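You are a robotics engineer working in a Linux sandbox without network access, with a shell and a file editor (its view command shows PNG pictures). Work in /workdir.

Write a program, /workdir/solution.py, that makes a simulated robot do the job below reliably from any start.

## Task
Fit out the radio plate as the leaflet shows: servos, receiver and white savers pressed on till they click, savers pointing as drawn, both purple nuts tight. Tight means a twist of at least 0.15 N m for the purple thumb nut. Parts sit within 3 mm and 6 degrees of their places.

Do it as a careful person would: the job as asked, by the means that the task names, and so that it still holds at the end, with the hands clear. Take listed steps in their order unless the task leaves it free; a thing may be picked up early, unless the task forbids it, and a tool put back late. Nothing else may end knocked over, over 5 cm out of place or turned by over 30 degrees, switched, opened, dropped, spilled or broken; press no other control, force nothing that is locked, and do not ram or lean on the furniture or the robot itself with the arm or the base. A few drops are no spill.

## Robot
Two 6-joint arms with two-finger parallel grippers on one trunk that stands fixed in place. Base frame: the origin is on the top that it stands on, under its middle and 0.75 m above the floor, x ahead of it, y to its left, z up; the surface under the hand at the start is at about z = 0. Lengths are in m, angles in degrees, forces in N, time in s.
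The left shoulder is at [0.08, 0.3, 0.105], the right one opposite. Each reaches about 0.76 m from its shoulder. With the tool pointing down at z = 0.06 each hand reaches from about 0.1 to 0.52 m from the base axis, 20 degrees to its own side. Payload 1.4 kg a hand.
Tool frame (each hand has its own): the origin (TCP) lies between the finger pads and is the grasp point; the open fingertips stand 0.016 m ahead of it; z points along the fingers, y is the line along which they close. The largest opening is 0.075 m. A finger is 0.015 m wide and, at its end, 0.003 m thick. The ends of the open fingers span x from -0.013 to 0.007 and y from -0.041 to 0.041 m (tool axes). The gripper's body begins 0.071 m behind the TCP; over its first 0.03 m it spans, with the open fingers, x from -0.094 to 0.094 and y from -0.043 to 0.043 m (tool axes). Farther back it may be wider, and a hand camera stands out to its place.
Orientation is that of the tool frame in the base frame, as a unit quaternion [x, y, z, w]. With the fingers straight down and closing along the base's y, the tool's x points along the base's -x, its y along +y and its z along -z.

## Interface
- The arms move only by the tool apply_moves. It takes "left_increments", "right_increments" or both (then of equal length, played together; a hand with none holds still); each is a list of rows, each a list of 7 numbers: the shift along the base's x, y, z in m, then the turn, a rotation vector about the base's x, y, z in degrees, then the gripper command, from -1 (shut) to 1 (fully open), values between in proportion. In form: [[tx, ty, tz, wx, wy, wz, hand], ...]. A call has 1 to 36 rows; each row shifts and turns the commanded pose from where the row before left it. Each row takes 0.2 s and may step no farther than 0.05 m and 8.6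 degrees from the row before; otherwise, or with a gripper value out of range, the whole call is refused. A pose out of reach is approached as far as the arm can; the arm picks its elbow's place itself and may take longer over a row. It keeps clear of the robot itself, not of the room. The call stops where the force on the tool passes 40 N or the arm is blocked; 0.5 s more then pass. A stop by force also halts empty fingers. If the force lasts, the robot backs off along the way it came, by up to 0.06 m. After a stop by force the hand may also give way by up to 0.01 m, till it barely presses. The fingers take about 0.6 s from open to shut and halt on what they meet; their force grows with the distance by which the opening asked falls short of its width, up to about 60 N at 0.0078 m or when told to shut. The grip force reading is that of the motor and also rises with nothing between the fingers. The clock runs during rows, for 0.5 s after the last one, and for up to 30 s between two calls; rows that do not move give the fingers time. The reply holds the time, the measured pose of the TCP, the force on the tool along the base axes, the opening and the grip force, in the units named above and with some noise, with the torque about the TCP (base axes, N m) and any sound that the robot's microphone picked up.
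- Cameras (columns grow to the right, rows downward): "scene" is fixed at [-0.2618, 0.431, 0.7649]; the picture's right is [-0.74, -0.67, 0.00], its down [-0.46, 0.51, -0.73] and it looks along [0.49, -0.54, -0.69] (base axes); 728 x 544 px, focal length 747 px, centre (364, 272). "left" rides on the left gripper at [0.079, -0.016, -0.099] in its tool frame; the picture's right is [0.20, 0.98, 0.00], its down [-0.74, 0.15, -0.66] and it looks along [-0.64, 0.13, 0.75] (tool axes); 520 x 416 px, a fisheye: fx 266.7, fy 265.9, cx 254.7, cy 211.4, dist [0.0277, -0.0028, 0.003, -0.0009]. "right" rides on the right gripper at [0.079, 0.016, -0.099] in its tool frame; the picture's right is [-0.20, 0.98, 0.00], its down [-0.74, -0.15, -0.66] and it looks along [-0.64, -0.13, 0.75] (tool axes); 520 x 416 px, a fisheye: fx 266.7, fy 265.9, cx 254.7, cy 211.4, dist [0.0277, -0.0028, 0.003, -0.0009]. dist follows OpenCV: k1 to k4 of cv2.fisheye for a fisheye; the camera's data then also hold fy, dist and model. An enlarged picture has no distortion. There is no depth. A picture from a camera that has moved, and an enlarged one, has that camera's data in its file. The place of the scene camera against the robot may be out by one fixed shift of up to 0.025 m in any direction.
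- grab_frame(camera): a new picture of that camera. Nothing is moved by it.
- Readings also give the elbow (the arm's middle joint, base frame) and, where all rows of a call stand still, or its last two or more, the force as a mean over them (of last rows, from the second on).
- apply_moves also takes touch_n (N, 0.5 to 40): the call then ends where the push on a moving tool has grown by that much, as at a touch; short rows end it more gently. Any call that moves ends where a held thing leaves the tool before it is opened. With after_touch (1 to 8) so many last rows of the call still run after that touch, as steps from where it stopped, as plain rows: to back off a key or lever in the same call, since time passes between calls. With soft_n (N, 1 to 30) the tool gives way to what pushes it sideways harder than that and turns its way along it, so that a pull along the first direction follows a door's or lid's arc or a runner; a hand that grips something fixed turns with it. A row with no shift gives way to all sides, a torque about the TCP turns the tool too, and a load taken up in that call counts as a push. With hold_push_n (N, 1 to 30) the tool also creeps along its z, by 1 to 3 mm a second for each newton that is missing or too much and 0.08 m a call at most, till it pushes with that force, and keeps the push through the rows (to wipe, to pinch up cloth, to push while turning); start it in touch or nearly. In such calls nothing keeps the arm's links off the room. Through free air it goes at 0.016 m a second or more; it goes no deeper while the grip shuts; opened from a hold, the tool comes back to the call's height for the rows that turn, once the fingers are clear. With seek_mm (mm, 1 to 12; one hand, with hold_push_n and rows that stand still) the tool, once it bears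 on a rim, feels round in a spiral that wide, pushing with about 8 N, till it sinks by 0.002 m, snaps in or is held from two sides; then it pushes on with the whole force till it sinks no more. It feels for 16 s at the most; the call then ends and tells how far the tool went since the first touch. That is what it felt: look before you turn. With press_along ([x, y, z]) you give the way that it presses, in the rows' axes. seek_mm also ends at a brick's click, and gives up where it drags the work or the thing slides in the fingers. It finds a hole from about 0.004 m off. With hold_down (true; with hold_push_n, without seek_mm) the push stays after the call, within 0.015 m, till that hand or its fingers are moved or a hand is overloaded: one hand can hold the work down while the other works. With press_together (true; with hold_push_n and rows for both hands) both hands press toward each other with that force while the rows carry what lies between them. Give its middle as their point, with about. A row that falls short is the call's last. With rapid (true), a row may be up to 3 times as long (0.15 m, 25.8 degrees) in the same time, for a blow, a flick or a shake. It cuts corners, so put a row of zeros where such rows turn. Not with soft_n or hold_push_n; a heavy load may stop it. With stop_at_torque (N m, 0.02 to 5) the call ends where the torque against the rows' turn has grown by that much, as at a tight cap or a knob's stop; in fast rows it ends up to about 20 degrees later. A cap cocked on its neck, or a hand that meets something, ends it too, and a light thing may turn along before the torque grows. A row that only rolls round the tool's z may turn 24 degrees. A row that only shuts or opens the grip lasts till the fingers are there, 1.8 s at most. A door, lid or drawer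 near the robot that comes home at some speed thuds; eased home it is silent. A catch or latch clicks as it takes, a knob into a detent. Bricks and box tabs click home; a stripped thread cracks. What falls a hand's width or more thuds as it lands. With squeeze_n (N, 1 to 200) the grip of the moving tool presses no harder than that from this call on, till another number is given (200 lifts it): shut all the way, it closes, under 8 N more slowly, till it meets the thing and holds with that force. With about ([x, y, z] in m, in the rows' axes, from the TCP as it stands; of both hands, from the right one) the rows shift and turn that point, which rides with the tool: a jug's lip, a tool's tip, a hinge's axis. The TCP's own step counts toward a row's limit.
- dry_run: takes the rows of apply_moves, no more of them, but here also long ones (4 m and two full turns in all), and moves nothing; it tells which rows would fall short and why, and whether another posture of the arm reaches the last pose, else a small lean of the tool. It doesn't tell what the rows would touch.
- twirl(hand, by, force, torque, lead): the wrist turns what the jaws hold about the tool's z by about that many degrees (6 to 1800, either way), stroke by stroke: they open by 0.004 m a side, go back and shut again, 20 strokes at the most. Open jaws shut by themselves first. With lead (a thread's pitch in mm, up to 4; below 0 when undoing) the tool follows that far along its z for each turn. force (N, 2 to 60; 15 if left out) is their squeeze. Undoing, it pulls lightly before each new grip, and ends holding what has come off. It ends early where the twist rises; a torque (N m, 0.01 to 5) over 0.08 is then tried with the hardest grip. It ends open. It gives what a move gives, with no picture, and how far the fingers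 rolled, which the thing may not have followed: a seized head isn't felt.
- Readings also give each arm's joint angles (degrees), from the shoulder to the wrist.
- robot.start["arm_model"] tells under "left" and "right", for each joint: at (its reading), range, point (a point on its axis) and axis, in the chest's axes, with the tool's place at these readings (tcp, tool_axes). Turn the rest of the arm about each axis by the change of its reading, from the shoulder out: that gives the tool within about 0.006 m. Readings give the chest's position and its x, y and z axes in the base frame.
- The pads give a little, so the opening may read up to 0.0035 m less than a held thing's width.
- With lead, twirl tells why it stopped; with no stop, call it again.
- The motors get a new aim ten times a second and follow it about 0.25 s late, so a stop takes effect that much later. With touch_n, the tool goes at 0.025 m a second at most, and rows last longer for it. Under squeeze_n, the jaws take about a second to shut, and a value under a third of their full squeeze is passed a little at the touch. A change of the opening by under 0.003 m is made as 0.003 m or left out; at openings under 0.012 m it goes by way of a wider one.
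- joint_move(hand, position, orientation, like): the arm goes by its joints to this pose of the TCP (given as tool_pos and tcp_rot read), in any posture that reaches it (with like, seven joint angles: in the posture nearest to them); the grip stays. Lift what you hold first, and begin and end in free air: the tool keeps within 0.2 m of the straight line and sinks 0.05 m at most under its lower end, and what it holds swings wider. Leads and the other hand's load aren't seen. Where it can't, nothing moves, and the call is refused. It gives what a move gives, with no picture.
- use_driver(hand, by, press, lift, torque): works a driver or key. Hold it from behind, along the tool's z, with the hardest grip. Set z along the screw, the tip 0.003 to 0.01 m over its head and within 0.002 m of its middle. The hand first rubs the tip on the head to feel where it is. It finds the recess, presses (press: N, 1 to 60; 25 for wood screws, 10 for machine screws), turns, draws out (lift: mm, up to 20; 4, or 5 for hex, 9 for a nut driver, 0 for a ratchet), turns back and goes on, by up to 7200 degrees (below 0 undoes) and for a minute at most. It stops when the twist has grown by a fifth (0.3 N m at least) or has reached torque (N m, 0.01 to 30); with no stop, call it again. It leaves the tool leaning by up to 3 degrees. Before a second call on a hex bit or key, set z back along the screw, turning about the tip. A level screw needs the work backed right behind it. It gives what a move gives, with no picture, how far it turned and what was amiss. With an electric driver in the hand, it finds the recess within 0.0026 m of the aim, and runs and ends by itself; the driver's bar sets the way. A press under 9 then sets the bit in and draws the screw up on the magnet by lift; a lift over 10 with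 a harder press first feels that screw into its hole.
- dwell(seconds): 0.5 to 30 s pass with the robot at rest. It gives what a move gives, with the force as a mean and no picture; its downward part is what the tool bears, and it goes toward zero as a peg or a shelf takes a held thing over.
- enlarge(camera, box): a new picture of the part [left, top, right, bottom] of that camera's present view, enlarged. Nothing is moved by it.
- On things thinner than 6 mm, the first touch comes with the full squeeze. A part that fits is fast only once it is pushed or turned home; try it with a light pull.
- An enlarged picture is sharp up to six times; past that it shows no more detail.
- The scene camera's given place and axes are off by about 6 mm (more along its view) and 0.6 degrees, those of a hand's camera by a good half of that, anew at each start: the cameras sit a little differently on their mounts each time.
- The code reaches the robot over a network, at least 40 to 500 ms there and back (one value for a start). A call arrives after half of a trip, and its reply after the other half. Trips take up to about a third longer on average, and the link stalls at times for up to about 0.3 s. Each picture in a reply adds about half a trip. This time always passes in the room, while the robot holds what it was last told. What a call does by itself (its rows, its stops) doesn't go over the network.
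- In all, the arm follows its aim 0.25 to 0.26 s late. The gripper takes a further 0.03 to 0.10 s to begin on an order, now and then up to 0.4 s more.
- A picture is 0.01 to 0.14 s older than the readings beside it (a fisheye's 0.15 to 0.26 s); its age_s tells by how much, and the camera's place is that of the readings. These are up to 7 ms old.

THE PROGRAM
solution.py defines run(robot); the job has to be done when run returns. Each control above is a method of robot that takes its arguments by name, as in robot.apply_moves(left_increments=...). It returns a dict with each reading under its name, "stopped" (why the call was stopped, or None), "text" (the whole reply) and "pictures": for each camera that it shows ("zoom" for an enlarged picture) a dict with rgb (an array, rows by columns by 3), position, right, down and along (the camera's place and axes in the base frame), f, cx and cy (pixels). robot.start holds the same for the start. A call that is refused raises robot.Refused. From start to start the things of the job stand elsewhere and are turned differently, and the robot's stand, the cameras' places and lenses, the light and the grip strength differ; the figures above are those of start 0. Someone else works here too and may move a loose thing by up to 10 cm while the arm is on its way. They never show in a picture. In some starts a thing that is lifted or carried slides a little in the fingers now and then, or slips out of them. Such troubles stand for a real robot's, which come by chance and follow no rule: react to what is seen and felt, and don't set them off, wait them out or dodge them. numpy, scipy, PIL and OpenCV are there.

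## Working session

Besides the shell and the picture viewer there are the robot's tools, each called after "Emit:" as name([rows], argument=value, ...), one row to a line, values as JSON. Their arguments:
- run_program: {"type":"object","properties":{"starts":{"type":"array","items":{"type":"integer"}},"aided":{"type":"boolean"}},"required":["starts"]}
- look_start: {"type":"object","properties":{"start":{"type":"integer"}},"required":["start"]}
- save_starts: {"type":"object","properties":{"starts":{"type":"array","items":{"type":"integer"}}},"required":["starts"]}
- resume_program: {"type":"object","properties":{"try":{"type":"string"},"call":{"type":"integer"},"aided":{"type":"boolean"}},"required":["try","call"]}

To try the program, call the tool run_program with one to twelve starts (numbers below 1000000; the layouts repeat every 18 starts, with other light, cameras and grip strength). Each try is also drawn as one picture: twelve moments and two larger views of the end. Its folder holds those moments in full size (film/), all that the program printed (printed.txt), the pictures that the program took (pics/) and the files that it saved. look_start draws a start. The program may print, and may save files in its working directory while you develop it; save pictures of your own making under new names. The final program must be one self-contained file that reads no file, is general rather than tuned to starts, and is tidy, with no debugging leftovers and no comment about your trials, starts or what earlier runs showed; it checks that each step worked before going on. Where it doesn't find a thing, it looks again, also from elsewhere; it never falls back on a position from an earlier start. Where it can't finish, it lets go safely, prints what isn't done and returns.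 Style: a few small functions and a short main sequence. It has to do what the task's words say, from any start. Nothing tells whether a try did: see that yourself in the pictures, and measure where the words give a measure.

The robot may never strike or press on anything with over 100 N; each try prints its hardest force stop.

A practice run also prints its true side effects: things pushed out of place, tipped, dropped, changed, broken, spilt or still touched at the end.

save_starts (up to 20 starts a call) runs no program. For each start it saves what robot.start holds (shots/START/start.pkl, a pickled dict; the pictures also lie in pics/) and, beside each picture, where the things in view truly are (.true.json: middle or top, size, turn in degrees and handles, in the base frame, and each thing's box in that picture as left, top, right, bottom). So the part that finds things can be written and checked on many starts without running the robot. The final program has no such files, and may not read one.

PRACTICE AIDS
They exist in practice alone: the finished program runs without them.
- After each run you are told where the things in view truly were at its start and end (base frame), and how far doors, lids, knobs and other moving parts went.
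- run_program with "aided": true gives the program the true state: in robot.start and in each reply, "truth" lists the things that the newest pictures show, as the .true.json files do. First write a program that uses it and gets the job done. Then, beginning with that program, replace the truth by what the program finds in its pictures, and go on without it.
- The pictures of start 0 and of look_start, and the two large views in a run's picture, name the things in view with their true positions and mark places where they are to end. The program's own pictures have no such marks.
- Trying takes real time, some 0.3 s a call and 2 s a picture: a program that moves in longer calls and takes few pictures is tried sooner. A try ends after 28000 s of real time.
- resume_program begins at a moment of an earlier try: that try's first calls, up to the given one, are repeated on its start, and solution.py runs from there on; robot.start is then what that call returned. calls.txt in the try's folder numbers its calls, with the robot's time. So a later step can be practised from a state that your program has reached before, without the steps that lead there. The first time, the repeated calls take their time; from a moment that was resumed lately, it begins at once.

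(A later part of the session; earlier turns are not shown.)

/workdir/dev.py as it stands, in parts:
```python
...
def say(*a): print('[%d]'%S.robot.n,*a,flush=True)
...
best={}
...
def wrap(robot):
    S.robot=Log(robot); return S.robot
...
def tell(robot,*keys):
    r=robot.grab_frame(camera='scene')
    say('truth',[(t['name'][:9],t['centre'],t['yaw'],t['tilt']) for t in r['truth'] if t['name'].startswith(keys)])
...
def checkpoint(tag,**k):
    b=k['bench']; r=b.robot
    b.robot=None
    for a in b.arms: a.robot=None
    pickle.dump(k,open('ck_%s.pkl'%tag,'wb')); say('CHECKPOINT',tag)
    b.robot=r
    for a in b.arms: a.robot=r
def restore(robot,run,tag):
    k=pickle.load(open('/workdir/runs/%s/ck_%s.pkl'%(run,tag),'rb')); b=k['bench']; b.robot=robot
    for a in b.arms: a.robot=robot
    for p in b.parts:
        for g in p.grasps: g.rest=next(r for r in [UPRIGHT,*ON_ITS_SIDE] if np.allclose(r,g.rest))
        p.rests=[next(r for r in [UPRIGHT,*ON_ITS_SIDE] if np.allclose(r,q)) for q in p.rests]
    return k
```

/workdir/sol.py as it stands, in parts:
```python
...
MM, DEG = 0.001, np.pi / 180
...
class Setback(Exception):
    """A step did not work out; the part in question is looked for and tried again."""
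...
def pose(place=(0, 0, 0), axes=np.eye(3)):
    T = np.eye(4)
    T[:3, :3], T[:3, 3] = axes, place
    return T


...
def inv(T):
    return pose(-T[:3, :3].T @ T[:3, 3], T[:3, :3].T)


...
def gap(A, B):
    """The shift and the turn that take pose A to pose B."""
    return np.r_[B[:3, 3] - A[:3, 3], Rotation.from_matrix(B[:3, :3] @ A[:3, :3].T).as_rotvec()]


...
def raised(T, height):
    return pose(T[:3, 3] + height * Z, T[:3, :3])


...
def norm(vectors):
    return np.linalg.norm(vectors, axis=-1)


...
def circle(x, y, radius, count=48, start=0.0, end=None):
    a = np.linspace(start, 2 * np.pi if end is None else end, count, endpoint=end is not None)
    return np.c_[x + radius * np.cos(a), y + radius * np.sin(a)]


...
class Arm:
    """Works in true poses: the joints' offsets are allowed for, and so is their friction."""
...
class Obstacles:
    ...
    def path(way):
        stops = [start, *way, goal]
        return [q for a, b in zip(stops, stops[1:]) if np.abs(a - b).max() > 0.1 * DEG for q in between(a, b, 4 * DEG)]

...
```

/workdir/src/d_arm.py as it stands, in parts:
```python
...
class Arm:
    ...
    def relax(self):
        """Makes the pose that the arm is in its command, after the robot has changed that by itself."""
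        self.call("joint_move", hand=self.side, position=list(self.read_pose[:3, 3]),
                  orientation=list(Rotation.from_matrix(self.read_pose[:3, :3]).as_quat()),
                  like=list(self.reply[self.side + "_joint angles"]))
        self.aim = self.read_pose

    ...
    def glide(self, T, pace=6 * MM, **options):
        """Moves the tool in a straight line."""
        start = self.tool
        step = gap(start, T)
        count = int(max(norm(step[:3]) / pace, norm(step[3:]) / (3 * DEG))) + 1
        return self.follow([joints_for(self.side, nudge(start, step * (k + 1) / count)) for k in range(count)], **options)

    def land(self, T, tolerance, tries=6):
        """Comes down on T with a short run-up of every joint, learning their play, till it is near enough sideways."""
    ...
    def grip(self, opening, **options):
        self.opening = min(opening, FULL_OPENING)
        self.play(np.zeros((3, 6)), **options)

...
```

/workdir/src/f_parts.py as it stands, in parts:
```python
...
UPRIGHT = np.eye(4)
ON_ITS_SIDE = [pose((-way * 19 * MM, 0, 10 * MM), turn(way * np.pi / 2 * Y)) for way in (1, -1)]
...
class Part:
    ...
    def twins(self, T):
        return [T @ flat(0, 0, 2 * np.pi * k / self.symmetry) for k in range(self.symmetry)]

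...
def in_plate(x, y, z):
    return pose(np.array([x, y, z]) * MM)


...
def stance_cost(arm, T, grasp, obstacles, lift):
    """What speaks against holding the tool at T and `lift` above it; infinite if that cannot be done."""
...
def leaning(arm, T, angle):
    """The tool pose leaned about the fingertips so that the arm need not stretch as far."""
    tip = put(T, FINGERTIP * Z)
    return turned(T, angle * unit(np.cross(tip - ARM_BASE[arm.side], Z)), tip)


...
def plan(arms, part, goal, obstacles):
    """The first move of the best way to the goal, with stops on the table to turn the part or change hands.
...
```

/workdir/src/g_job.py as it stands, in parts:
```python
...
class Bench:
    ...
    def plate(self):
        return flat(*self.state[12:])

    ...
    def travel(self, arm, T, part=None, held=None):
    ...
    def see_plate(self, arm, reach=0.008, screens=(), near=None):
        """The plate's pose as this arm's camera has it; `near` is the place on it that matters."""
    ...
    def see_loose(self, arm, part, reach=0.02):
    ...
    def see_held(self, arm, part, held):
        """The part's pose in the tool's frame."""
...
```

```bash
cd /workdir && cat src/f_parts.py src/g_job.py
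```

```text
# ---------------------------------------------------------------- the parts and how they can be held

UPRIGHT = np.eye(4)
ON_ITS_SIDE = [pose((-way * 19 * MM, 0, 10 * MM), turn(way * np.pi / 2 * Y)) for way in (1, -1)]


class Grasp:
    """A pose of the tool in a part's frame. The fingertips straddle `point` and stay `floor` above the table."""

    def __init__(self, rest, point, heading, tilt, width, floor):
        axes = turn(heading * DEG * Z) @ turn(tilt * DEG * Y) @ DOWN
        tip = np.r_[put(rest, np.array(point) * MM)[:2], (floor + 6 * abs(np.sin(tilt * DEG))) * MM]
        self.pose = inv(rest) @ pose(tip - axes @ [-MM, 0, FINGERTIP], axes)
        self.rest, self.tilt, self.width = rest, tilt, width * MM
        self.opening = min(self.width + 16 * MM, FULL_OPENING)


def grasps(rest, point, headings, width, floor, tilts=(0, -12, 12, -24, 24)):
    return [Grasp(rest, point, heading, tilt, width, floor) for heading in headings for tilt in tilts]


class Part:
    """`symmetry` counts the turns at which it looks the same; `entry` is how far it goes down into its place."""

    def __init__(self, name, shape, holds, symmetry, entry, rests=()):
        self.name, self.shape, self.grasps, self.symmetry = name, shape, holds, symmetry
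        self.entry, self.rests = entry * MM, [UPRIGHT, *rests]
        self.pose = self.place = None

    def twins(self, T):
        return [T @ flat(0, 0, 2 * np.pi * k / self.symmetry) for k in range(self.symmetry)]

    def rest_of(self, T):
        return max(self.rests, key=lambda rest: rest[2, :3] @ T[2, :3])

    def levelled(self, T):
        """The nearest pose in which the part lies level."""
        M = T[:3, :3] @ self.rest_of(T)[:3, :3].T
        axes = turn(np.arctan2(M[1, 0] - M[0, 1], M[0, 0] + M[1, 1]) * Z) @ self.rest_of(T)[:3, :3]
        return pose(put(T, self.shape.middle) - axes @ self.shape.middle, axes)


def servo(colour):
    holds = grasps(UPRIGHT, (0, 2, 0), (90, 270), 20, 28.5)
    for rest in ON_ITS_SIDE:
        holds += grasps(rest, (0, 0, 27.1), (0, 180), 54, 2.5, (0, -15, 15, -30, 30, -40, 40, -45, 45))
    return Part(colour + " servo", servo_shape(), holds, 1, 26, ON_ITS_SIDE)


def receiver():
    holds = grasps(UPRIGHT, (0, 0, 0), (90, 270), 26, 9.5) + grasps(UPRIGHT, (0, 0, 0), (0, 180), 36, 9.5)
    return Part("green receiver", receiver_shape(), holds, 1, 6)


def battery():
    return Part("orange battery", battery_shape(), grasps(UPRIGHT, (0, 0, 0), (90, 270), 29, 12), 2, 9)


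def bar():
    return Part("yellow bar", bar_shape(), grasps(UPRIGHT, (0, 0, 0), (90, 270), 18, 1.5), 2, 17.5)


def nut():
    return Part("purple nut", nut_shape(), grasps(UPRIGHT, (0, 0, 0), range(0, 360, 30), 24, 5), 12, 9.5)


def saver():
    return Part("white saver", saver_shape(), grasps(UPRIGHT, (0, 0, 0), range(0, 360, 30), 15, 4.5), 1, 4)


def in_plate(x, y, z):
    return pose(np.array([x, y, z]) * MM)


# ---------------------------------------------------------------- choosing grasps

REGRASP_COST = 10.0


def stance_cost(arm, T, grasp, obstacles, lift):
    """What speaks against holding the tool at T and `lift` above it; infinite if that cannot be done."""
    low = arm.reaches(T) if T[2, 2] < -0.6 else None
    high = None if low is None else arm.reaches(raised(T, lift))
    if high is None:
        return np.inf
    depth, risk = obstacles.risk(arm.side, low, hand_points(grasp.opening))
    slack = np.minimum([low, high] - JOINT_RANGE[:, 0], JOINT_RANGE[:, 1] - [low, high]).min(0)
    return np.inf if depth > 0 else risk + (1 - slack / (15 * DEG)).clip(0).sum() * 3 + (1 + T[2, 2]) * 5


def leaning(arm, T, angle):
    """The tool pose leaned about the fingertips so that the arm need not stretch as far."""
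    tip = put(T, FINGERTIP * Z)
    return turned(T, angle * unit(np.cross(tip - ARM_BASE[arm.side], Z)), tip)


def free_spots(obstacles, count=7):
    """Roomy places on the table, some way apart."""
    spots = np.array(list(product(np.arange(0.16, 0.42, 0.02), np.arange(-0.5, 0.2, 0.02), [0])))
    room, chosen = obstacles.room[cells(spots)], []
    for spot in spots[np.argsort(-room)][np.sort(-room) < -0.04]:
        if all(norm(spot - other) > 0.07 for other in chosen):
            chosen.append(spot)
    return chosen[:count]


def plan(arms, part, goal, obstacles):
    """The first move of the best way to the goal, with stops on the table to turn the part or change hands.

    Gives the arm, the grasp, the lean at picking, and where to take the part (None for the goal)."""
    holds = list(product(arms, part.grasps))
    leans = np.array([0, 5, 10]) * DEG
    picks = np.array([[stance_cost(arm, leaning(arm, part.pose @ grasp.pose, lean), grasp, obstacles, 0.03) + lean / DEG * 2
                       if grasp.rest is part.rest_of(part.pose) else np.inf for lean in leans] for arm, grasp in holds])
    endings = np.array([min(stance_cost(arm, T @ grasp.pose, grasp, obstacles, part.entry + 0.015) for T in part.twins(goal))
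                        if grasp.rest is UPRIGHT and grasp.tilt == 0 else np.inf for arm, grasp in holds])
    onward, stops = endings, [None] * len(holds)
    if (picks.min(1) + endings).min() > REGRASP_COST:
        rests = [UPRIGHT] + [rest for rest in part.rests[1:] if rest is part.rest_of(part.pose)]
        places = [flat(*spot[:2], yaw * DEG) @ rest for spot in free_spots(obstacles) for rest in rests
                  for yaw in range(0, 360 // part.symmetry, 15)]
        there = np.array([[stance_cost(arm, T @ grasp.pose, grasp, obstacles, 0.03) for arm, grasp in holds] for T in places])
        made_for = np.array([[grasp.rest is part.rest_of(T) for _, grasp in holds] for T in places])
        for _ in range(3 if places else 0):
            by_stop = there + np.where(made_for, there + onward, np.inf).min(1)[:, None] + REGRASP_COST
            onward = np.minimum(endings, by_stop.min(0))
            stops = [None if end <= cost else places[k] for end, cost, k in zip(endings, by_stop.min(0), by_stop.argmin(0))]
    best = np.argmin(picks.min(1) + onward)
    if not np.isfinite(picks[best].min() + onward[best]):
        raise Setback("no way to take it to its place")
    return *holds[best], leans[picks[best].argmin()], stops[best]


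# ---------------------------------------------------------------- the bench: what is known, and how to look

ON_TABLE, IN_HAND = trust((6, 6, 3), (0.8, 0.8, 8)), trust((4, 0.5, 4), (1.5, 6, 1.5))


class Bench:
    """The arms, the plate and the parts. The joints' offsets and the plate's pose are estimated together."""

    def __init__(self, robot, parts):
        self.robot, self.parts = robot, parts
        self.arms = [Arm(robot, "right"), Arm(robot, "left")]
        self.state = np.zeros(15)
        self.doubt = np.diag(np.r_[np.full(12, 2.5 * DEG), 0.03, 0.03, 5 * DEG] ** 2)
        self.plate_found, self.calibrated = False, []
        self.bare = np.zeros(GRID_SIZE, bool)
        self.random = np.random.default_rng(0)

    @property
    def plate(self):
        return flat(*self.state[12:])

    def things(self, without=None, plate=None):
        plate = self.plate if plate is None else plate
        known = [(PLATE, plate)] if self.plate_found else []
        return known + [(part.shape, part.pose if part.place is None else plate @ part.place)
                        for part in self.parts if part is not without and part.pose is not None]

    def obstacles(self, without=None):
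        return Obstacles(self.things(without), self.bare)

    def travel(self, arm, T, part=None, held=None):
        goal = arm.reaches(T, margin=DEG)
        if goal is None:
            raise Setback("out of reach")
        points = hand_points(arm.opening if part is None else round(arm.width, 3))
        if part is not None:
            points = np.vstack([points, put(held, part.shape.hull)])
        if not arm.follow(route(arm, goal, self.obstacles(part), points)):
            raise Setback("the move was cut short")

    def vantage(self, arm, target, distance, roll=None):
        """A safe tool pose from which the hand's camera sees the target ahead of the fingers."""
        obstacles, choices = self.obstacles(), []
        for _ in range(500):
            tilt, ahead = np.r_[self.random.normal(0, 22 * DEG, 2), 0], self.random.uniform(0.09, 0.36)
            axes = turn(tilt) @ turn(self.random.uniform(0, 2 * np.pi) * Z) @ DOWN
            T = pose(target - axes @ [0.01, 0, ahead], axes)
            q = arm.reaches(T, margin=8 * DEG)
            if q is not None and T[2, 3] > 0.12:
                depth, risk = obstacles.risk(arm.side, q, hand_points(FULL_OPENING))
                wish = abs(q[5] - (arm.joints[5] if roll is None else roll)) / (25 * DEG) + abs(ahead - distance) / 0.04
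                choices.append((wish + norm(tilt) / (20 * DEG) + 5 * risk + 1e3 * (depth > -0.03), T))
        if not choices:
            raise Setback("no place to look from")
        return min(choices, key=lambda choice: choice[0])[1]

    def learn(self, arm, plate_seen):
        """Kalman update from the plate as the arm has just seen it."""
        joints = slice(6 * self.arms.index(arm), 6 * self.arms.index(arm) + 6)
        reading, tool_on_plate = arm.joints - arm.offsets, inv(plate_seen) @ arm.tool

        def error(x):
            return gap(tool_at(arm.side, reading + x[joints]), flat(*x[12:]) @ tool_on_plate)

        x, noise = self.state, np.linalg.inv(trust(0.7, 0.25))
        for k in range(4):
            J = np.array([(error(x + 1e-6 * e) - error(x)) / 1e-6 for e in np.eye(15)]).T
            if k == 0 and error(x) @ np.linalg.solve(J @ self.doubt @ J.T + noise, error(x)) > 60:
                self.unsettle_plate(0.02)
            gain = self.doubt @ J.T @ np.linalg.inv(J @ self.doubt @ J.T + noise)
            x = self.state - gain @ (error(x) + J @ (self.state - x))
        self.state, self.doubt, arm.offsets = x, self.doubt - gain @ J @ self.doubt, x[joints]
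        return arm.tool @ inv(tool_on_plate)

    def unsettle_plate(self, shift):
        self.doubt[12:, 12:] += np.diag([shift, shift, shift / 0.1]) ** 2

    def see_plate(self, arm, reach=0.008, screens=(), near=None):
        """The plate's pose as this arm's camera has it; `near` is the place on it that matters."""
        deck = np.c_[rectangle(0, 0, 96, 44), np.full(4, DECK)] * MM
        if near is not None:
            deck[:, 0] = deck[:, 0].clip(*np.clip(near[0, 3], -0.04, 0.04) + [-0.056, 0.056])
        view = arm.zoom(put(self.plate, deck), reach)
        screens = [arm.fingers, *screens, *(thing for thing in self.things()[1:] if thing[1][2, 3] > 0.012)]
        rough = reach > 0.015
        guesses = [raised(self.plate, z) @ flat(0, 0, yaw * DEG) for yaw in (0, -4, 4, -8, 8)[:1 + 4 * rough]
                   for z in (0, -0.012, 0.012)[:1 + 2 * rough]]
        match = recognise(PLATE, guesses, view, reach, trust(15, 4) if rough else trust(4, 1), screens)
        if match.score < 0.4 or match.support < 60:
            raise Setback("the plate is not where it was")
        return self.learn(arm, match.pose)

    def calibrate(self, arm):
        for roll, distance, reach in ((0, 0.2, 0.06), (-45, 0.16, 0.04), (-90, 0.12, 0.02), (10, 0.12, 0.02),
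                                      (50, 0.2, 0.02), (90, 0.12, 0.02)):
            self.travel(arm, self.vantage(arm, put(self.plate, DECK * MM * Z), distance, roll * DEG))
            self.see_plate(arm, reach)
        self.calibrated.append(arm)

    def see_loose(self, arm, part, reach=0.02):
        view = arm.zoom(put(part.pose, part.shape.hull), reach)
        middle = put(part.pose, part.shape.middle)
        guesses = [turned(part.pose, yaw * DEG * Z, middle) for yaw in (0, -8, 8)]
        match = recognise(part.shape, guesses, view, reach, ON_TABLE, [arm.fingers])
        if match.score < 0.45:
            raise Setback("it is not where it was")
        return part.levelled(match.pose)

    def see_held(self, arm, part, held):
        """The part's pose in the tool's frame."""
        view = arm.zoom(put(arm.tool @ held, part.shape.hull), 6 * MM)
        view.pose = arm.mount
        screens = [(fingers_shape(arm.width), np.eye(4)), (PLATE, inv(arm.tool) @ self.plate)]
        match = recognise(part.shape, [held], view, 3 * MM, IN_HAND, screens, held)
        if match.score < 0.6:
            guesses = [turned(raised(held, z * MM), pitch * DEG * Y, 10 * MM * Z) for z in (-5, 0, 5) for pitch in range(-30, 31, 6)]
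            match = max(match, recognise(part.shape, guesses, view, 8 * MM, IN_HAND, screens, held), key=lambda m: m.score)
        if match.score < 0.4:
            raise Setback("it is not in the fingers as it should be")
        return match.pose


# ---------------------------------------------------------------- picking and placing

def pick(bench, arm, part, grasp, lean):
    """Takes the part and lifts it; gives its pose in the tool's frame."""
    arm.opening = grasp.opening
    bench.travel(arm, raised(leaning(arm, part.pose @ grasp.pose, lean), 0.03))
    part.pose = bench.see_loose(arm, part)
    T = leaning(arm, part.pose @ grasp.pose, lean)
    arm.land(raised(T, 0.014), 1.2 * MM)
    arm.glide(T, 3 * MM)
    say('PICK', gap(T, arm.tool) / U, arm.reply[arm.side + '_contact_force'])
    arm.grip(0)
    if abs(arm.width - grasp.width + MM) > 3 * MM:
        raise Setback("the grasp missed")
    arm.glide(raised(arm.tool, 0.03))
    return bench.see_held(arm, part, inv(grasp.pose))


def set_down(bench, arm, part, grasp, held, T):
    bench.travel(arm, raised(T, 0.03) @ inv(held), part, held)
    held = bench.see_held(arm, part, held)
    arm.land(raised(T, 0.005) @ inv(held), 3 * MM)
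    arm.glide(raised(T, -0.002) @ inv(held), 2 * MM)
    arm.relax()
    part.pose = T
    arm.grip(grasp.opening)
    arm.glide(raised(arm.tool, 0.033))
```

```bash
cd /workdir && cat dev.py exp.py solution.py build.py
```

```text
"""Development hooks: logging, overlays and truth-based stand-ins."""
import sys,time,os,pickle; sys.path.insert(0,'/workdir')
import sol
from sol import *
from harness import Log
from PIL import Image
np.set_printoptions(precision=1,suppress=True,linewidth=200)
U=np.r_[[MM]*3,[DEG]*3]
class S: n=0; robot=None
def say(*a): print('[%d]'%S.robot.n,*a,flush=True)
sol.say=say; sol.U=U
def overlay(tag,view,items,screens=()):
    img=view.rgb.copy()
    for shape,T in items:
        for u in visible_edges(shape,T,view,screens)[1]: cv2.circle(img,tuple(np.round(u*16).astype(int)),10,(0,255,0),-1,cv2.LINE_AA,4)
    cv2.putText(img,'%d %s'%(S.robot.n,tag),(3,16),0,.55,(255,0,255),2)
    os.makedirs('ov',exist_ok=True); Image.fromarray(img).save('ov/%04d_%s.jpg'%(S.robot.n,tag.split()[0]),quality=85)
best={}
_M=Match.__init__
def M(self,sightings,start,prior,expected=None,screens=(),**k):
    _M(self,sightings,start,prior,expected,screens,**k)
    if 'm' not in best or self.score>best['m'].score: best.update(m=self,s=sightings,screens=screens)
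Match.__init__=M
def watch(cls,name,show):
    f=getattr(cls,name)
    def g(*a,**k):
        best.clear(); out=None; t=time.time()
        try:
            out=f(*a,**k); return out
        finally:
            if 'm' in best:
                m=best['m']; shape,view=best['s'][0]; overlay('%s %.2f'%(name,m.score),view,[(shape,m.pose)],best['screens'])
                if name!='find_mount':
                    with open('fits.pkl','ab') as f_: pickle.dump(dict(n=S.robot.n,what=name,shape=getattr(shape,'tag','plate'),pic=S.pic,cam=view.pose,pose=m.pose,score=m.score,screens=best['screens'],plate=a[0].plate,tool=a[1].tool),f_)
                say(name,'score %.2f/%d'%(m.score,m.support),'' if out is None else show(out,*a),'%.1fs'%(time.time()-t))
    setattr(cls,name,g)
watch(Arm,'find_mount',lambda o,arm:gap(arm.given_mount,arm.mount)/U)
watch(Bench,'see_plate',lambda o,b,arm,*a:(gap(b.plate,o)/U,b.state[12:]/[MM,MM,DEG],arm.offsets/DEG))
watch(Bench,'see_loose',lambda o,b,arm,part,*a:gap(part.pose,o)/U)
watch(Bench,'see_held',lambda o,b,arm,part,held:gap(held,o)/U)
_call=Arm.call
PLAIN=('stops so far','left','right_','chest','t:','right joints','left joints')
def call(self,control,**k):
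    r=_call(self,control,**k); extra=[l for l in r['text'].split('\n') if not l.startswith(PLAIN)]
    if extra: say('  >>',control,' | '.join(extra))
    return r
Arm.call=call
def wrap(robot):
    S.robot=Log(robot); return S.robot
def truth_poses(robot,parts,items=None):
    items=list(robot.start['truth'] if items is None else items); out={}
    for part in parts:
        key=part.name.split()[0]
        for t in items:
            if t['name'].startswith(key):
                items.remove(t)
                R=turn((t['yaw']+70)*DEG*Z)@ON_ITS_SIDE[1][:3,:3] if t['tilt']>45 else turn(t['yaw']*DEG*Z)
                out[part]=pose(t['centre']-R@part.shape.middle,R); break
    return out
def cheat(bench,robot):
    t=[t for t in robot.start['truth'] if t['name']=='radio plate'][0]
    bench.state[12:]=t['centre'][0],t['centre'][1],t['yaw']*DEG; bench.plate_found=True
    for part,T in truth_poses(robot,bench.parts).items(): part.pose=T
    P=np.array([p.pose[:3,3] for p in bench.parts if p.pose is not None])
    bench.bare=(GRID[...,0]<max(.46,P[:,0].max()+.03))&(GRID[...,1]>P[:,1].min()-.05)&(GRID[...,1]<.5)
def tell(robot,*keys):
    r=robot.grab_frame(camera='scene')
    say('truth',[(t['name'][:9],t['centre'],t['yaw'],t['tilt']) for t in r['truth'] if t['name'].startswith(keys)])
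_View=View.__init__
def V(self,picture,cam):
    _View(self,picture,cam); S.pic=picture
View.__init__=V
_Part=Part.__init__
def P_(self,name,shape,*a,**k):
    _Part(self,name,shape,*a,**k); shape.tag=name.split()[1]
Part.__init__=P_

def checkpoint(tag,**k):
    b=k['bench']; r=b.robot
    b.robot=None
    for a in b.arms: a.robot=None
    pickle.dump(k,open('ck_%s.pkl'%tag,'wb')); say('CHECKPOINT',tag)
    b.robot=r
    for a in b.arms: a.robot=r
def restore(robot,run,tag):
    k=pickle.load(open('/workdir/runs/%s/ck_%s.pkl'%(run,tag),'rb')); b=k['bench']; b.robot=robot
    for a in b.arms: a.robot=robot
    for p in b.parts:
        for g in p.grasps: g.rest=next(r for r in [UPRIGHT,*ON_ITS_SIDE] if np.allclose(r,g.rest))
        p.rests=[next(r for r in [UPRIGHT,*ON_ITS_SIDE] if np.allclose(r,q)) for q in p.rests]
    return k
from dev import *
QUIET=[]
def fetch(bench,arm,part,place):
    for k in range(4):
        _,grasp,lean,stop=plan([arm],part,bench.plate@place,bench.obstacles(part))
        held=pick(bench,arm,part,grasp,lean); say('WIDTH',part.name,arm.width)
        if stop is None: break
        set_down(bench,arm,part,grasp,held,stop)
    goal=min(part.twins(place),key=lambda P:stance_cost(arm,bench.plate@P@inv(held),grasp,bench.obstacles(part),.02))
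    bench.travel(arm,raised(bench.plate@goal,part.entry+.012)@inv(held),part,held)
    return grasp,held,goal
class Job:
    def __init__(s,bench,arm,part,grasp,held,goal): s.__dict__.update(locals()); del s.__dict__['s']
    def look(s,tag):
        s.held=s.bench.see_held(s.arm,s.part,s.held); s.plate=s.bench.see_plate(s.arm,screens=[(s.part.shape,s.arm.tool@s.held)],near=s.goal); return s.feel(tag)
    def feel(s,tag):
        s.off=gap(s.goal,inv(s.plate)@s.arm.tool@s.held); say('OFF',s.part.name[:8],tag,s.off/U,'F',s.arm.reply['right_contact_force']); return s.off
    def at(s,h,dx=0,dy=0): return s.plate@pose((dx*MM,dy*MM,h))@s.goal@inv(s.held)
    def trial(s,dx,dy,depth=.006):
        a=s.arm; T=s.at(s.part.entry+.003,dx,dy); a.land(T,.6*MM); s.look('aim %g %g'%(dx,dy))
        a.glide(raised(a.tool,-.003-depth),1.5*MM); s.look('   down'); return s.off[2]<s.part.entry-min(.003,s.part.entry/2.5)
    def up(s): s.arm.glide(raised(s.arm.tool,s.part.entry+.004-s.off[2]),2*MM)
    def press(s,*forces):
        a=s.arm; T=raised(a.tool,-s.off[2]-.002); a.glide(T,3*MM); s.look('seat'); n=a.snaps
        for f in forces:
            a.press(f); s.look('pressed %d'%f)
            if a.snaps>n: break
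    def put(s,tries=5):
        for k in range(tries):
            if s.trial(0,0): return True
            s.up()
    def leave(s):
        s.arm.grip(s.grasp.width+.008); s.arm.glide(raised(s.arm.tool,.03)); s.part.place=s.goal; tell(s.bench.robot,s.part.name[:4],'radio')
import sys; sys.path.insert(0,'/workdir')
from exp import *
def run(robot):
    robot=wrap(robot); k=restore(robot,'023_start12','seated'); bench,j,ok=k['bench'],k['j'],k['ok']; arm=j.arm
    def hold(a,z=1.5): return bench.plate@j.goal@flat(0,0,-a*DEG,z*MM)@j.grasp.pose
    def st(tag): r=arm.reply; say(tag,'M',r['right_moment'][2],'F',r['right_contact_force'],r['right_width'],r['right_finger_force'],'j6 %.1f'%r['right_joint angles'][6],'lead %.1f'%(gap(arm.read_pose,arm.aim)[5]/DEG))
    for i in range(9):
        done=not arm.follow([joints_for('right',hold(a)) for a in ok],stop_at_torque=.25); st('stroke')
        if done: tell(robot,'purple','radio')
        arm.grip(.038); arm.follow([joints_for('right',hold(a)) for a in ok[::-1] if joints_for('right',hold(a))[5]<arm.joints[5]] or [arm.joints]); 
        arm.land(hold(ok[0]),1.5*MM,3); arm.grip(0,squeeze_n=14)
        if done: break
    arm.grip(0,squeeze_n=200); st('hard'); checkpoint('tight',bench=bench,j=j,ok=ok); tell(robot,'purple','radio')
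    for i in range(14):
        arm.play([[0,0,0,0,0,-1]]*3+[[0]*6]*3); st('step')
        if i%2: tell(robot,'purple','radio')
import glob
open('/workdir/sol.py','w').write(''.join(open(f).read() for f in sorted(glob.glob('/workdir/src/*.py'))).rstrip()+'\n')
```

View /workdir/start0/pics/000_scene.png

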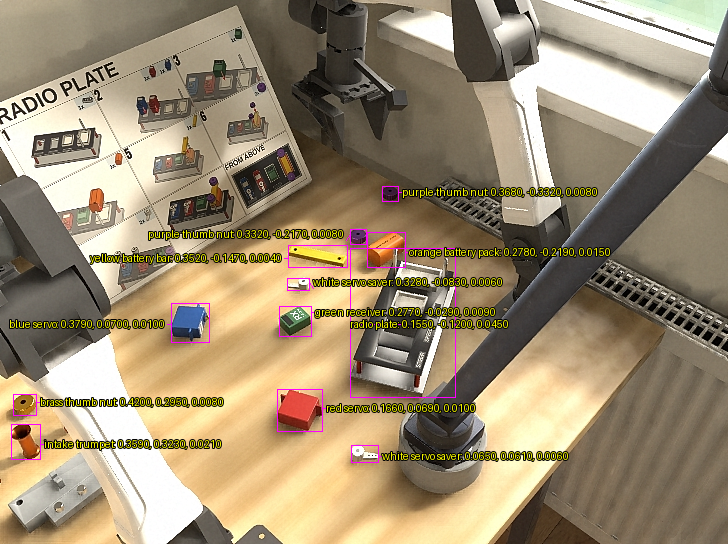

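```bash
cd /workdir && cat harness.py; ls shots/0 shots/0/pics; cat shots/0/pics/000_scene.true.json | head -60; ls runs | tail -30; cat runs/021_start12/solution.py 2>/dev/null | head -40; ls runs/021_start12 | head -30
```

```text
import pickle,os,time,numpy as np
class Log:
    """Proxy that records every call (without the pixels) in log.pkl."""
    def __init__(s,robot):
        s._r=robot; s.start=robot.start; s.Refused=robot.Refused; s.n=0; s.f=open('log.pkl','wb'); s._w('start',{},robot.start)
    def _w(s,name,k,r):
        r=dict(r); r['pictures']={c:{a:b for a,b in p.items() if a!='rgb'} for c,p in r.get('pictures',{}).items()}
        pickle.dump((s.n,name,k,r),s.f); s.f.flush()
    def note(s,tag,**k):
        pickle.dump((s.n,'note:'+tag,k,{}),s.f); s.f.flush()
    def __getattr__(s,name):
        def call(**k):
            r=getattr(s._r,name)(**k); s.n+=1; s._w(name,k,r); return r
        return call
def load(d):
    out=[]
    with open(d+'/log.pkl','rb') as f:
        while True:
            try: out.append(pickle.load(f))
            except EOFError: return out
def pics(d):
    """call number -> picture dict with rgb, for calls that took a picture"""
    from PIL import Image
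    import glob
    files=sorted(f for f in glob.glob(d+'/pics/*.png') if not os.path.basename(f).startswith('000_'))
    L=[e for e in load(d) if e[1] in('enlarge','grab_frame')]
    out={}
    for e,f in zip(L,files):
        p=dict(next(iter(e[3]['pictures'].values()))); p['file']=f; p['camera']=e[2]['camera']; out[e[0]]=p
    return out
def rgb(p):
    from PIL import Image
    p=dict(p); p['rgb']=np.array(Image.open(p['file']).convert('RGB')); return p
shots/0:
pics
start.pkl

shots/0/pics:
000_left.json
000_left.png
000_left.true.json
000_right.json
000_right.png
000_right.true.json
000_scene.json
000_scene.png
000_scene.true.json
{"time_s": 0.0, "things": [{"name": "radio plate", "centre": [0.155, -0.12, 0.045], "size": [0.2, 0.096, 0.09], "yaw": -65.0, "tilt": 0, "foot_top_z": [0.0, 0.09], "box": [350, 248, 455, 397]}, {"name": "orange battery pack", "centre": [0.278, -0.219, 0.015], "size": [0.029, 0.052, 0.029], "yaw": -4.0, "tilt": 0, "foot_top_z": [0.0, 0.029], "box": [367, 232, 405, 267]}, {"name": "yellow battery bar", "centre": [0.352, -0.147, 0.004], "size": [0.018, 0.088, 0.008], "yaw": -64.0, "tilt": 0, "foot_top_z": [0.0, 0.008], "box": [288, 245, 347, 267]}, {"name": "blue servo", "centre": [0.379, 0.07, 0.01], "size": [0.02, 0.054, 0.044], "yaw": -31.0, "tilt": 90, "foot_top_z": [0.0, 0.02], "box": [171, 303, 209, 342]}, {"name": "white servo saver", "centre": [0.065, 0.061, 0.006], "size": [0.015, 0.031, 0.012], "yaw": -52.0, "tilt": 0, "foot_top_z": [0.0, 0.012], "box": [351, 445, 378, 462]}, {"name": "red servo", "centre": [0.166, 0.069, 0.01], "size": [0.02, 0.054, 0.044], "yaw": 44.0, "tilt": 90, "foot_top_z": [0.0, 0.02], "box": [277, 389, 322, 431]}, {"name": "white servo saver", "centre": [0.328, -0.083, 0.006], "size": [0.015, 0.031, 0.012],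 "yaw": 131.0, "tilt": 0, "foot_top_z": [0.0, 0.012], "box": [287, 278, 309, 290]}, {"name": "green receiver", "centre": [0.277, -0.029, 0.009], "size": [0.026, 0.036, 0.017], "yaw": -9.0, "tilt": 0, "foot_top_z": [0.0, 0.017], "box": [279, 306, 311, 336]}, {"name": "purple thumb nut", "centre": [0.332, -0.217, 0.008], "size": [0.024, 0.024, 0.015], "yaw": -94.0, "tilt": 0, "foot_top_z": [0.0, 0.015], "box": [350, 229, 366, 244]}, {"name": "purple thumb nut", "centre": [0.368, -0.332, 0.008], "size": [0.024, 0.024, 0.015], "yaw": 101.0, "tilt": 0, "foot_top_z": [0.0, 0.015], "box": [382, 186, 398, 201]}, {"name": "intake trumpet", "centre": [0.355, 0.271, 0.021], "size": [0.022, 0.021, 0.042], "yaw": -90.0, "tilt": 0, "foot_top_z": [0.0, 0.042]}, {"name": "intake trumpet", "centre": [0.359, 0.323, 0.021], "size": [0.022, 0.021, 0.042], "yaw": -90.0, "tilt": 0, "foot_top_z": [0.0, 0.042], "box": [11, 424, 40, 459]}, {"name": "brass thumb nut", "centre": [0.42, 0.295, 0.008], "size": [0.024, 0.024, 0.015], "yaw": -90.0, "tilt": 0, "foot_top_z": [0.0, 0.015], "box": [13, 394, 36, 415]}, {"name": "intake trumpet", "centre": [0.359, 0.219, 0.021], "size": [0.022, 0.021, 0.042], "yaw": -90.0, "tilt": 0, "foot_top_z": [0.0, 0.042]}, {"name": "brass thumb nut", "centre": [0.42, 0.36, 0.008], "size": [0.024, 0.024, 0.015], "yaw": -90.0, "tilt": 0, "foot_top_z": [0.0, 0.015]}, {"name": "intake trumpet", "centre": [0.355, 0.375, 0.021], "size": [0.022, 0.021, 0.042], "yaw": -90.0, "tilt": 0, "foot_top_z": [0.0, 0.042]}]}004_start9
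005_start7
006_start7
007_start11
007_start7
008_start1
009_start11
009_start13
009_start14
009_start3
009_start4
009_start7
010_start0
011_start3
012_start3
013_start8
014_start5
015_start12
016_start12
017_start12
017_start2
018_start12
018_start7
019_start12
020_start12
020_start3
021_start12
022_start12
023_start12
024_start12
import sys; sys.path.insert(0,'/workdir')
from exp import *
def run(robot):
    robot=wrap(robot)
    parts=[servo('blue'),servo('red'),receiver(),battery(),bar(),nut(),nut(),saver(),saver()]
    bench=Bench(robot,parts); cheat(bench,robot); arm=bench.arms[0]
    arm.find_mount(); bench.calibrate(arm)
    for part,place,forces in zip(parts,[in_plate(-74,0,16),in_plate(-30,0,16),in_plate(14,0,43.5),in_plate(66,0,43.5),in_plate(66,0,72.5),in_plate(66,35,80.5)],[(15,20,25,30),(20,25,30),(8,12,16,20,25,30),(6,),(6,),()]):
        j=Job(bench,arm,part,*fetch(bench,arm,part,place)); j.look('hover'); checkpoint(part.name.split()[0],bench=bench,j=j)
        j.put()
        if not forces: return
        j.press(*forces); j.leave()
calls.txt
ck_blue.pkl
ck_green.pkl
ck_orange.pkl
ck_purple.pkl
ck_red.pkl
ck_yellow.pkl
film
film.png
fits.pkl
log.pkl
ov
pics
printed.txt
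solution.py
```

```bash
cd /workdir && python3 - <<'E'
import re
s=open('src/g_job.py').read()
i=s.index('# ---------------------------------------------------------------- picking and placing')
open('src/g_bench.py','w').write(s[:i])
import os; os.remove('src/g_job.py')
E
cat > src/i_carry.py <<'E'
# ---------------------------------------------------------------- picking and placing

AIMS = np.vstack([np.zeros((2, 2)), circle(0, 0, 0.8, 4), circle(0, 0, 1.5, 6)]) * MM


class Carry:
    """A part that an arm has picked up; `held` is its pose in the tool's frame."""

    def __init__(self, bench, part, arm, grasp, lean):
        self.bench, self.part, self.arm, self.grasp = bench, part, arm, grasp
        arm.opening = grasp.opening
        bench.travel(arm, raised(leaning(arm, part.pose @ grasp.pose, lean), 0.03))
        part.pose = bench.see_loose(arm, part)
        T = leaning(arm, part.pose @ grasp.pose, lean)
        arm.land(raised(T, 0.014), 1.2 * MM)
        arm.glide(T, 3 * MM)
        arm.grip(0, squeeze_n=200)
        if abs(arm.width - grasp.width + MM) > 3 * MM:
            raise Setback("the grasp missed")
        arm.glide(raised(arm.tool, 0.03))
        self.held = bench.see_held(arm, part, inv(grasp.pose))

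    def bring(self, T):
        self.bench.travel(self.arm, T @ inv(self.held), self.part, self.held)
        self.held = self.bench.see_held(self.arm, self.part, self.held)

    def let_go(self, room):
        self.arm.grip(self.arm.width + room)
        self.arm.glide(raised(self.arm.tool, 0.033))

    def set_down(self, T):
        self.bring(raised(T, 0.03))
        self.arm.land(raised(T, 0.005) @ inv(self.held), 3 * MM)
        self.arm.glide(raised(T, -0.002) @ inv(self.held), 2 * MM)
        self.arm.relax()
        self.part.pose = T
        self.let_go(0.016)

    def offset(self, place):
        """Looks how the part stands against a place on the plate."""
        arm, shape = self.arm, self.part.shape
        self.held = self.bench.see_held(arm, self.part, self.held)
        self.plate = self.bench.see_plate(arm, screens=[(shape, arm.tool @ self.held)], near=place)
        return gap(place, inv(self.plate) @ arm.tool @ self.held)

    def line_up(self, place, aim):
        """Holds the part just over the mouth of its place."""
        for attempt in range(4):
            self.arm.land(self.plate @ pose((*aim, self.part.entry + 0.003)) @ place @ inv(self.held), 0.6 * MM)
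            off = self.offset(place)
            if norm(off[:2] - aim) < (0.8 + 0.15 * attempt) * MM and norm(off[3:]) < 2 * DEG:
                break
        return off[2]

    def enter(self, place):
        """Feeds the part into the mouth of its place, lifting it and trying again if it catches."""
        arm, entry = self.arm, self.part.entry
        self.bench.travel(arm, raised(self.bench.plate @ place, entry + 0.012) @ inv(self.held), self.part, self.held)
        self.offset(place)
        for aim in AIMS:
            height = self.line_up(place, aim)
            arm.glide(raised(arm.tool, entry - height - 0.006), 1.5 * MM)
            height = self.offset(place)[2]
            if height < entry - min(0.003, entry / 2.5):
                return height
            arm.glide(raised(arm.tool, entry + 0.004 - height), 2 * MM)
        raise Setback("it does not go in")

    def seat(self, place):
        arm, snaps = self.arm, self.arm.snaps
        height = self.enter(place)
        arm.glide(raised(arm.tool, -height - 0.002), 3 * MM)
        for force in self.part.pushes:
            if arm.snaps == snaps:
                arm.press(force)
        if norm(self.offset(place)[:3]) > 2 * MM:
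            raise Setback("it does not go home")


def fetch(bench, part, place):
    """Gets the part into a hand that can put it in its place; gives the way round that suits the hand best."""
    for _ in range(5):
        *choice, stop = plan(bench.arms[:1], part, bench.plate @ place, bench.obstacles(part))
        carry = Carry(bench, part, *choice)
        if stop is None:
            obstacles = bench.obstacles(part)
            return carry, min(part.twins(place), key=lambda twin: stance_cost(
                carry.arm, bench.plate @ twin @ inv(carry.held), carry.grasp, obstacles, part.entry + 0.012))
        carry.set_down(stop)
    raise Setback("no good hold on it")
E
python3 - <<'E'
s=open('/workdir/src/f_parts.py').read()
s=s.replace('''    def __init__(self, name, shape, holds, symmetry, entry, rests=()):
        self.name, self.shape, self.grasps, self.symmetry = name, shape, holds, symmetry
        self.entry, self.rests = entry * MM, [UPRIGHT, *rests]
''','''    def __init__(self, name, shape, holds, symmetry, entry, rests=(), pushes=(6,)):
        self.name, self.shape, self.grasps, self.symmetry = name, shape, holds, symmetry
        self.entry, self.rests, self.pushes = entry * MM, [UPRIGHT, *rests], pushes
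''')
s=s.replace('holds, 1, 26, ON_ITS_SIDE)','holds, 1, 26, ON_ITS_SIDE, (20, 25, 30))').replace('holds, 1, 6)','holds, 1, 6, (), (16, 20, 25, 30))').replace('15, 4.5), 1, 4)','15, 4.5), 1, 4, (), (8, 12, 16, 20, 25, 30))')
open('/workdir/src/f_parts.py','w').write(s)
s=open('/workdir/dev.py').read()
s+='''
_off=Carry.offset
def off(self,place):
    o=_off(self,place); say('OFF',self.part.name[:8],o/U,'F',self.arm.reply[self.arm.side+'_contact_force']); return o
Carry.offset=off
_press=Arm.press
def press(self,f): say('press',f); _press(self,f)
Arm.press=press
'''
open('/workdir/dev.py','w').write(s)
E
python3 build.py
cat > solution.py <<'E'
import sys; sys.path.insert(0,'/workdir')
from dev import *
def run(robot):
    robot=wrap(robot); k=restore(robot,'023_start12','seated'); bench,j,ok=k['bench'],k['j'],k['ok']; arm=j.arm
    arm.relax(); arm.grip(.038); arm.glide(raised(arm.tool,.03)); j.part.place=j.goal
    for part,x in zip(bench.parts[7:],(-74,-30)):
        part.pushes=(8,12,16,20,25,30)
        c,place=fetch(bench,part,in_plate(x,-10,56)); say('W',arm.width); checkpoint('saver%d'%x,bench=bench,c=c,place=place)
        c.seat(place); c.let_go(.008); part.place=place; tell(robot,'white','radio','blue','red')
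E
sed -i 's/^def fetch/def fetch_old/' exp.py; sed -i 's/^from dev import \*/from dev import *\nimport exp/' solution.py
```

```text
(no output)
```

Emit:
resume_program(try="023_start12", call=334, aided=true)

```text
start 12: the program crashed; ended at 928 s after 190 calls; force stops 0; side effects: radio saver is still touched; picture: runs/025_start12/film.png
truly, at the start (base frame, m): radio plate middle [0.187, -0.089, 0.045], turned -114.0 degrees; orange battery pack middle [0.329, -0.06, 0.015], turned 92.0 degrees; yellow battery bar middle [0.343, -0.348, 0.004], turned -99.0 degrees; blue servo middle [0.325, -0.135, 0.01], turned 28.0 degrees; white servo saver middle [0.42, -0.322, 0.006], turned 78.0 degrees; red servo middle [0.32, 0.078, 0.01], turned 41.0 degrees; white servo saver middle [0.182, 0.067, 0.006], turned -138.0 degrees; green receiver middle [0.36, -0.235, 0.009], turned 0.0 degrees; purple thumb nut middle [0.338, 0.006, 0.008], turned 51.0 degrees; purple thumb nut middle [0.489, -0.354, 0.008], turned 131.0 degrees; intake trumpet middle [0.409, 0.273, 0.021], turned -90.0 degrees; intake trumpet middle [0.405, 0.325, 0.021], turned -90.0 degrees; intake trumpet middle [0.405, 0.221, 0.021], turned -90.0 degrees; brass thumb nut middle [0.47, 0.31, 0.008], turned -90.0 degrees; cylinder head middle [0.324, 0.25, 0.017], turned -90.0 degrees; brass thumb nut middle [0.47, 0.245, 0.008], turned -90.0 degrees
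truly, at the end (base frame, m): radio plate middle [0.187, -0.089, 0.045], turned -114.0 degrees; orange battery pack middle [0.161, -0.15, 0.058], turned -114.0 degrees; yellow battery bar middle [0.161, -0.149, 0.076], turned -114.0 degrees; blue servo middle [0.217, -0.021, 0.038], turned -114.0 degrees; white servo saver middle [0.195, -0.012, 0.066], turned -117.0 degrees; red servo middle [0.199, -0.062, 0.038], turned -114.0 degrees; white servo saver middle [0.182, 0.067, 0.006], turned -138.0 degrees; green receiver middle [0.182, -0.102, 0.052], turned -114.0 degrees; purple thumb nut middle [0.193, -0.164, 0.09], turned 60.0 degrees; purple thumb nut middle [0.489, -0.354, 0.008], turned 131.0 degrees; intake trumpet middle [0.409, 0.273, 0.021], turned -90.0 degrees; intake trumpet middle [0.405, 0.325, 0.021], turned -90.0 degrees; intake trumpet middle [0.405, 0.221, 0.021], turned -90.0 degrees; brass thumb nut middle [0.47, 0.31, 0.008], turned -90.0 degrees; cylinder head middle [0.324, 0.25, 0.017], turned -90.0 degrees; brass thumb nut middle [0.47, 0.245, 0.008], turned -90.0 degrees
ay([ 206.2,  -94.4, -116.4]), array([-2.3,  0.5, -0.5, -1.5,  2. ,  3.5])) 1.1s
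[150] OFF white sa [-1.4 -1.7  7.   0.1  0.5  0. ] F [-0.1, -0.6, 2.1]
[152] see_held score 0.71/101 [ 0.  0. -0. -0. -0. -0.] 1.0s
[153] see_plate score 0.80/168 (array([0. , 0.5, 0.1, 0.3, 0.2, 0.3]), array([ 206.4,  -94.5, -116.4]), array([-2.4,  0.5, -0.5, -1.5,  2. ,  3.5])) 1.2s
[153] OFF white sa [-2.1 -1.9  5.5  0.8  0.5  0.1] F [-0.4, 2.5, 10.9]
[161] see_held score 0.71/101 [ 0.1  0.  -0.1  0.  -0.1 -0. ] 1.0s
[162] see_plate score 0.80/166 (array([0.1, 0.5, 0.5, 0.2, 0.1, 0.3]), array([ 206.6,  -94.7, -116.5]), array([-2.4,  0.5, -0.5, -1.5,  2. ,  3.5])) 1.1s
[162] OFF white sa [-0.4 -1.6  7.4 -0.1  0.5  0.2] F [1.1, -0.5, 2.2]
[169] see_held score 0.70/100 [ 0.  -0.  -0.1  0.1 -0.1 -0. ] 1.0s
[170] see_plate score 0.80/178 (array([-0.3,  0.2,  0.3,  0.3,  0.2,  0.3]), array([ 206.4,  -94.5, -116.4]), array([-2.4,  0.5, -0.5, -1.5,  2. ,  3.5])) 1.2s
[170] OFF white sa [ 0.6 -2.7  5.6 -0.1  0.4  0.2] F [0.2, -0.8, 3.0]
[177] see_held score 0.72/100 [-0. -0.  0.  0.  0. -0.] 0.9s
[178] see_plate score 0.81/198 (array([-0.4,  0.3,  0.1,  0.3,  0.1,  0.2]), array([ 206.3,  -94.5, -116.4]), array([-2.4,  0.5, -0.5, -1.5,  2. ,  3.5])) 1.0s
[178] OFF white sa [ 1.  -3.7  5.5  0.2  0.2  0.3] F [0.7, -1.5, 4.4]
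[185] see_held score 0.68/100 [ 0.  -0.  -0.   0.1  0.  -0. ] 0.8s
[186] see_plate score 0.80/190 (array([-0.2,  0.3, -0.1,  0.3,  0.2,  0.3]), array([ 206.3,  -94.4, -116.4]), array([-2.3,  0.5, -0.5, -1.5,  2. ,  3.5])) 0.9s
[186] OFF white sa [-0.1 -5.6  5.6  0.3  0.4  0.2] F [-0.8, -0.3, 6.6]
[188] see_held score 0.68/100 [ 0.  0. -0.  0.  0. -0.] 0.8s
[189] see_plate score 0.80/191 (array([-0.1,  0.2, -0.2,  0.3,  0.3,  0. ]), array([ 206.3,  -94.4, -116.4]), array([-2.3,  0.5, -0.5, -1.5,  2. ,  3.5])) 0.9s
[189] OFF white sa [-0.1 -5.6  5.5  1.2  0.6  0.2] F [-0.8, 2.7, 14.4]
Traceback (most recent call last):
  File "solution.py", line 10, in run
    c.seat(place); c.let_go(.008); part.place=place; tell(robot,'white','radio','blue','red')
    ~~~~~~^^^^^^^
  File "/workdir/sol.py", line 1008, in seat
    height = self.enter(place)
  File "/workdir/sol.py", line 1004, in enter
    raise Setback("it does not go in")
sol.Setback: it does not go in
```

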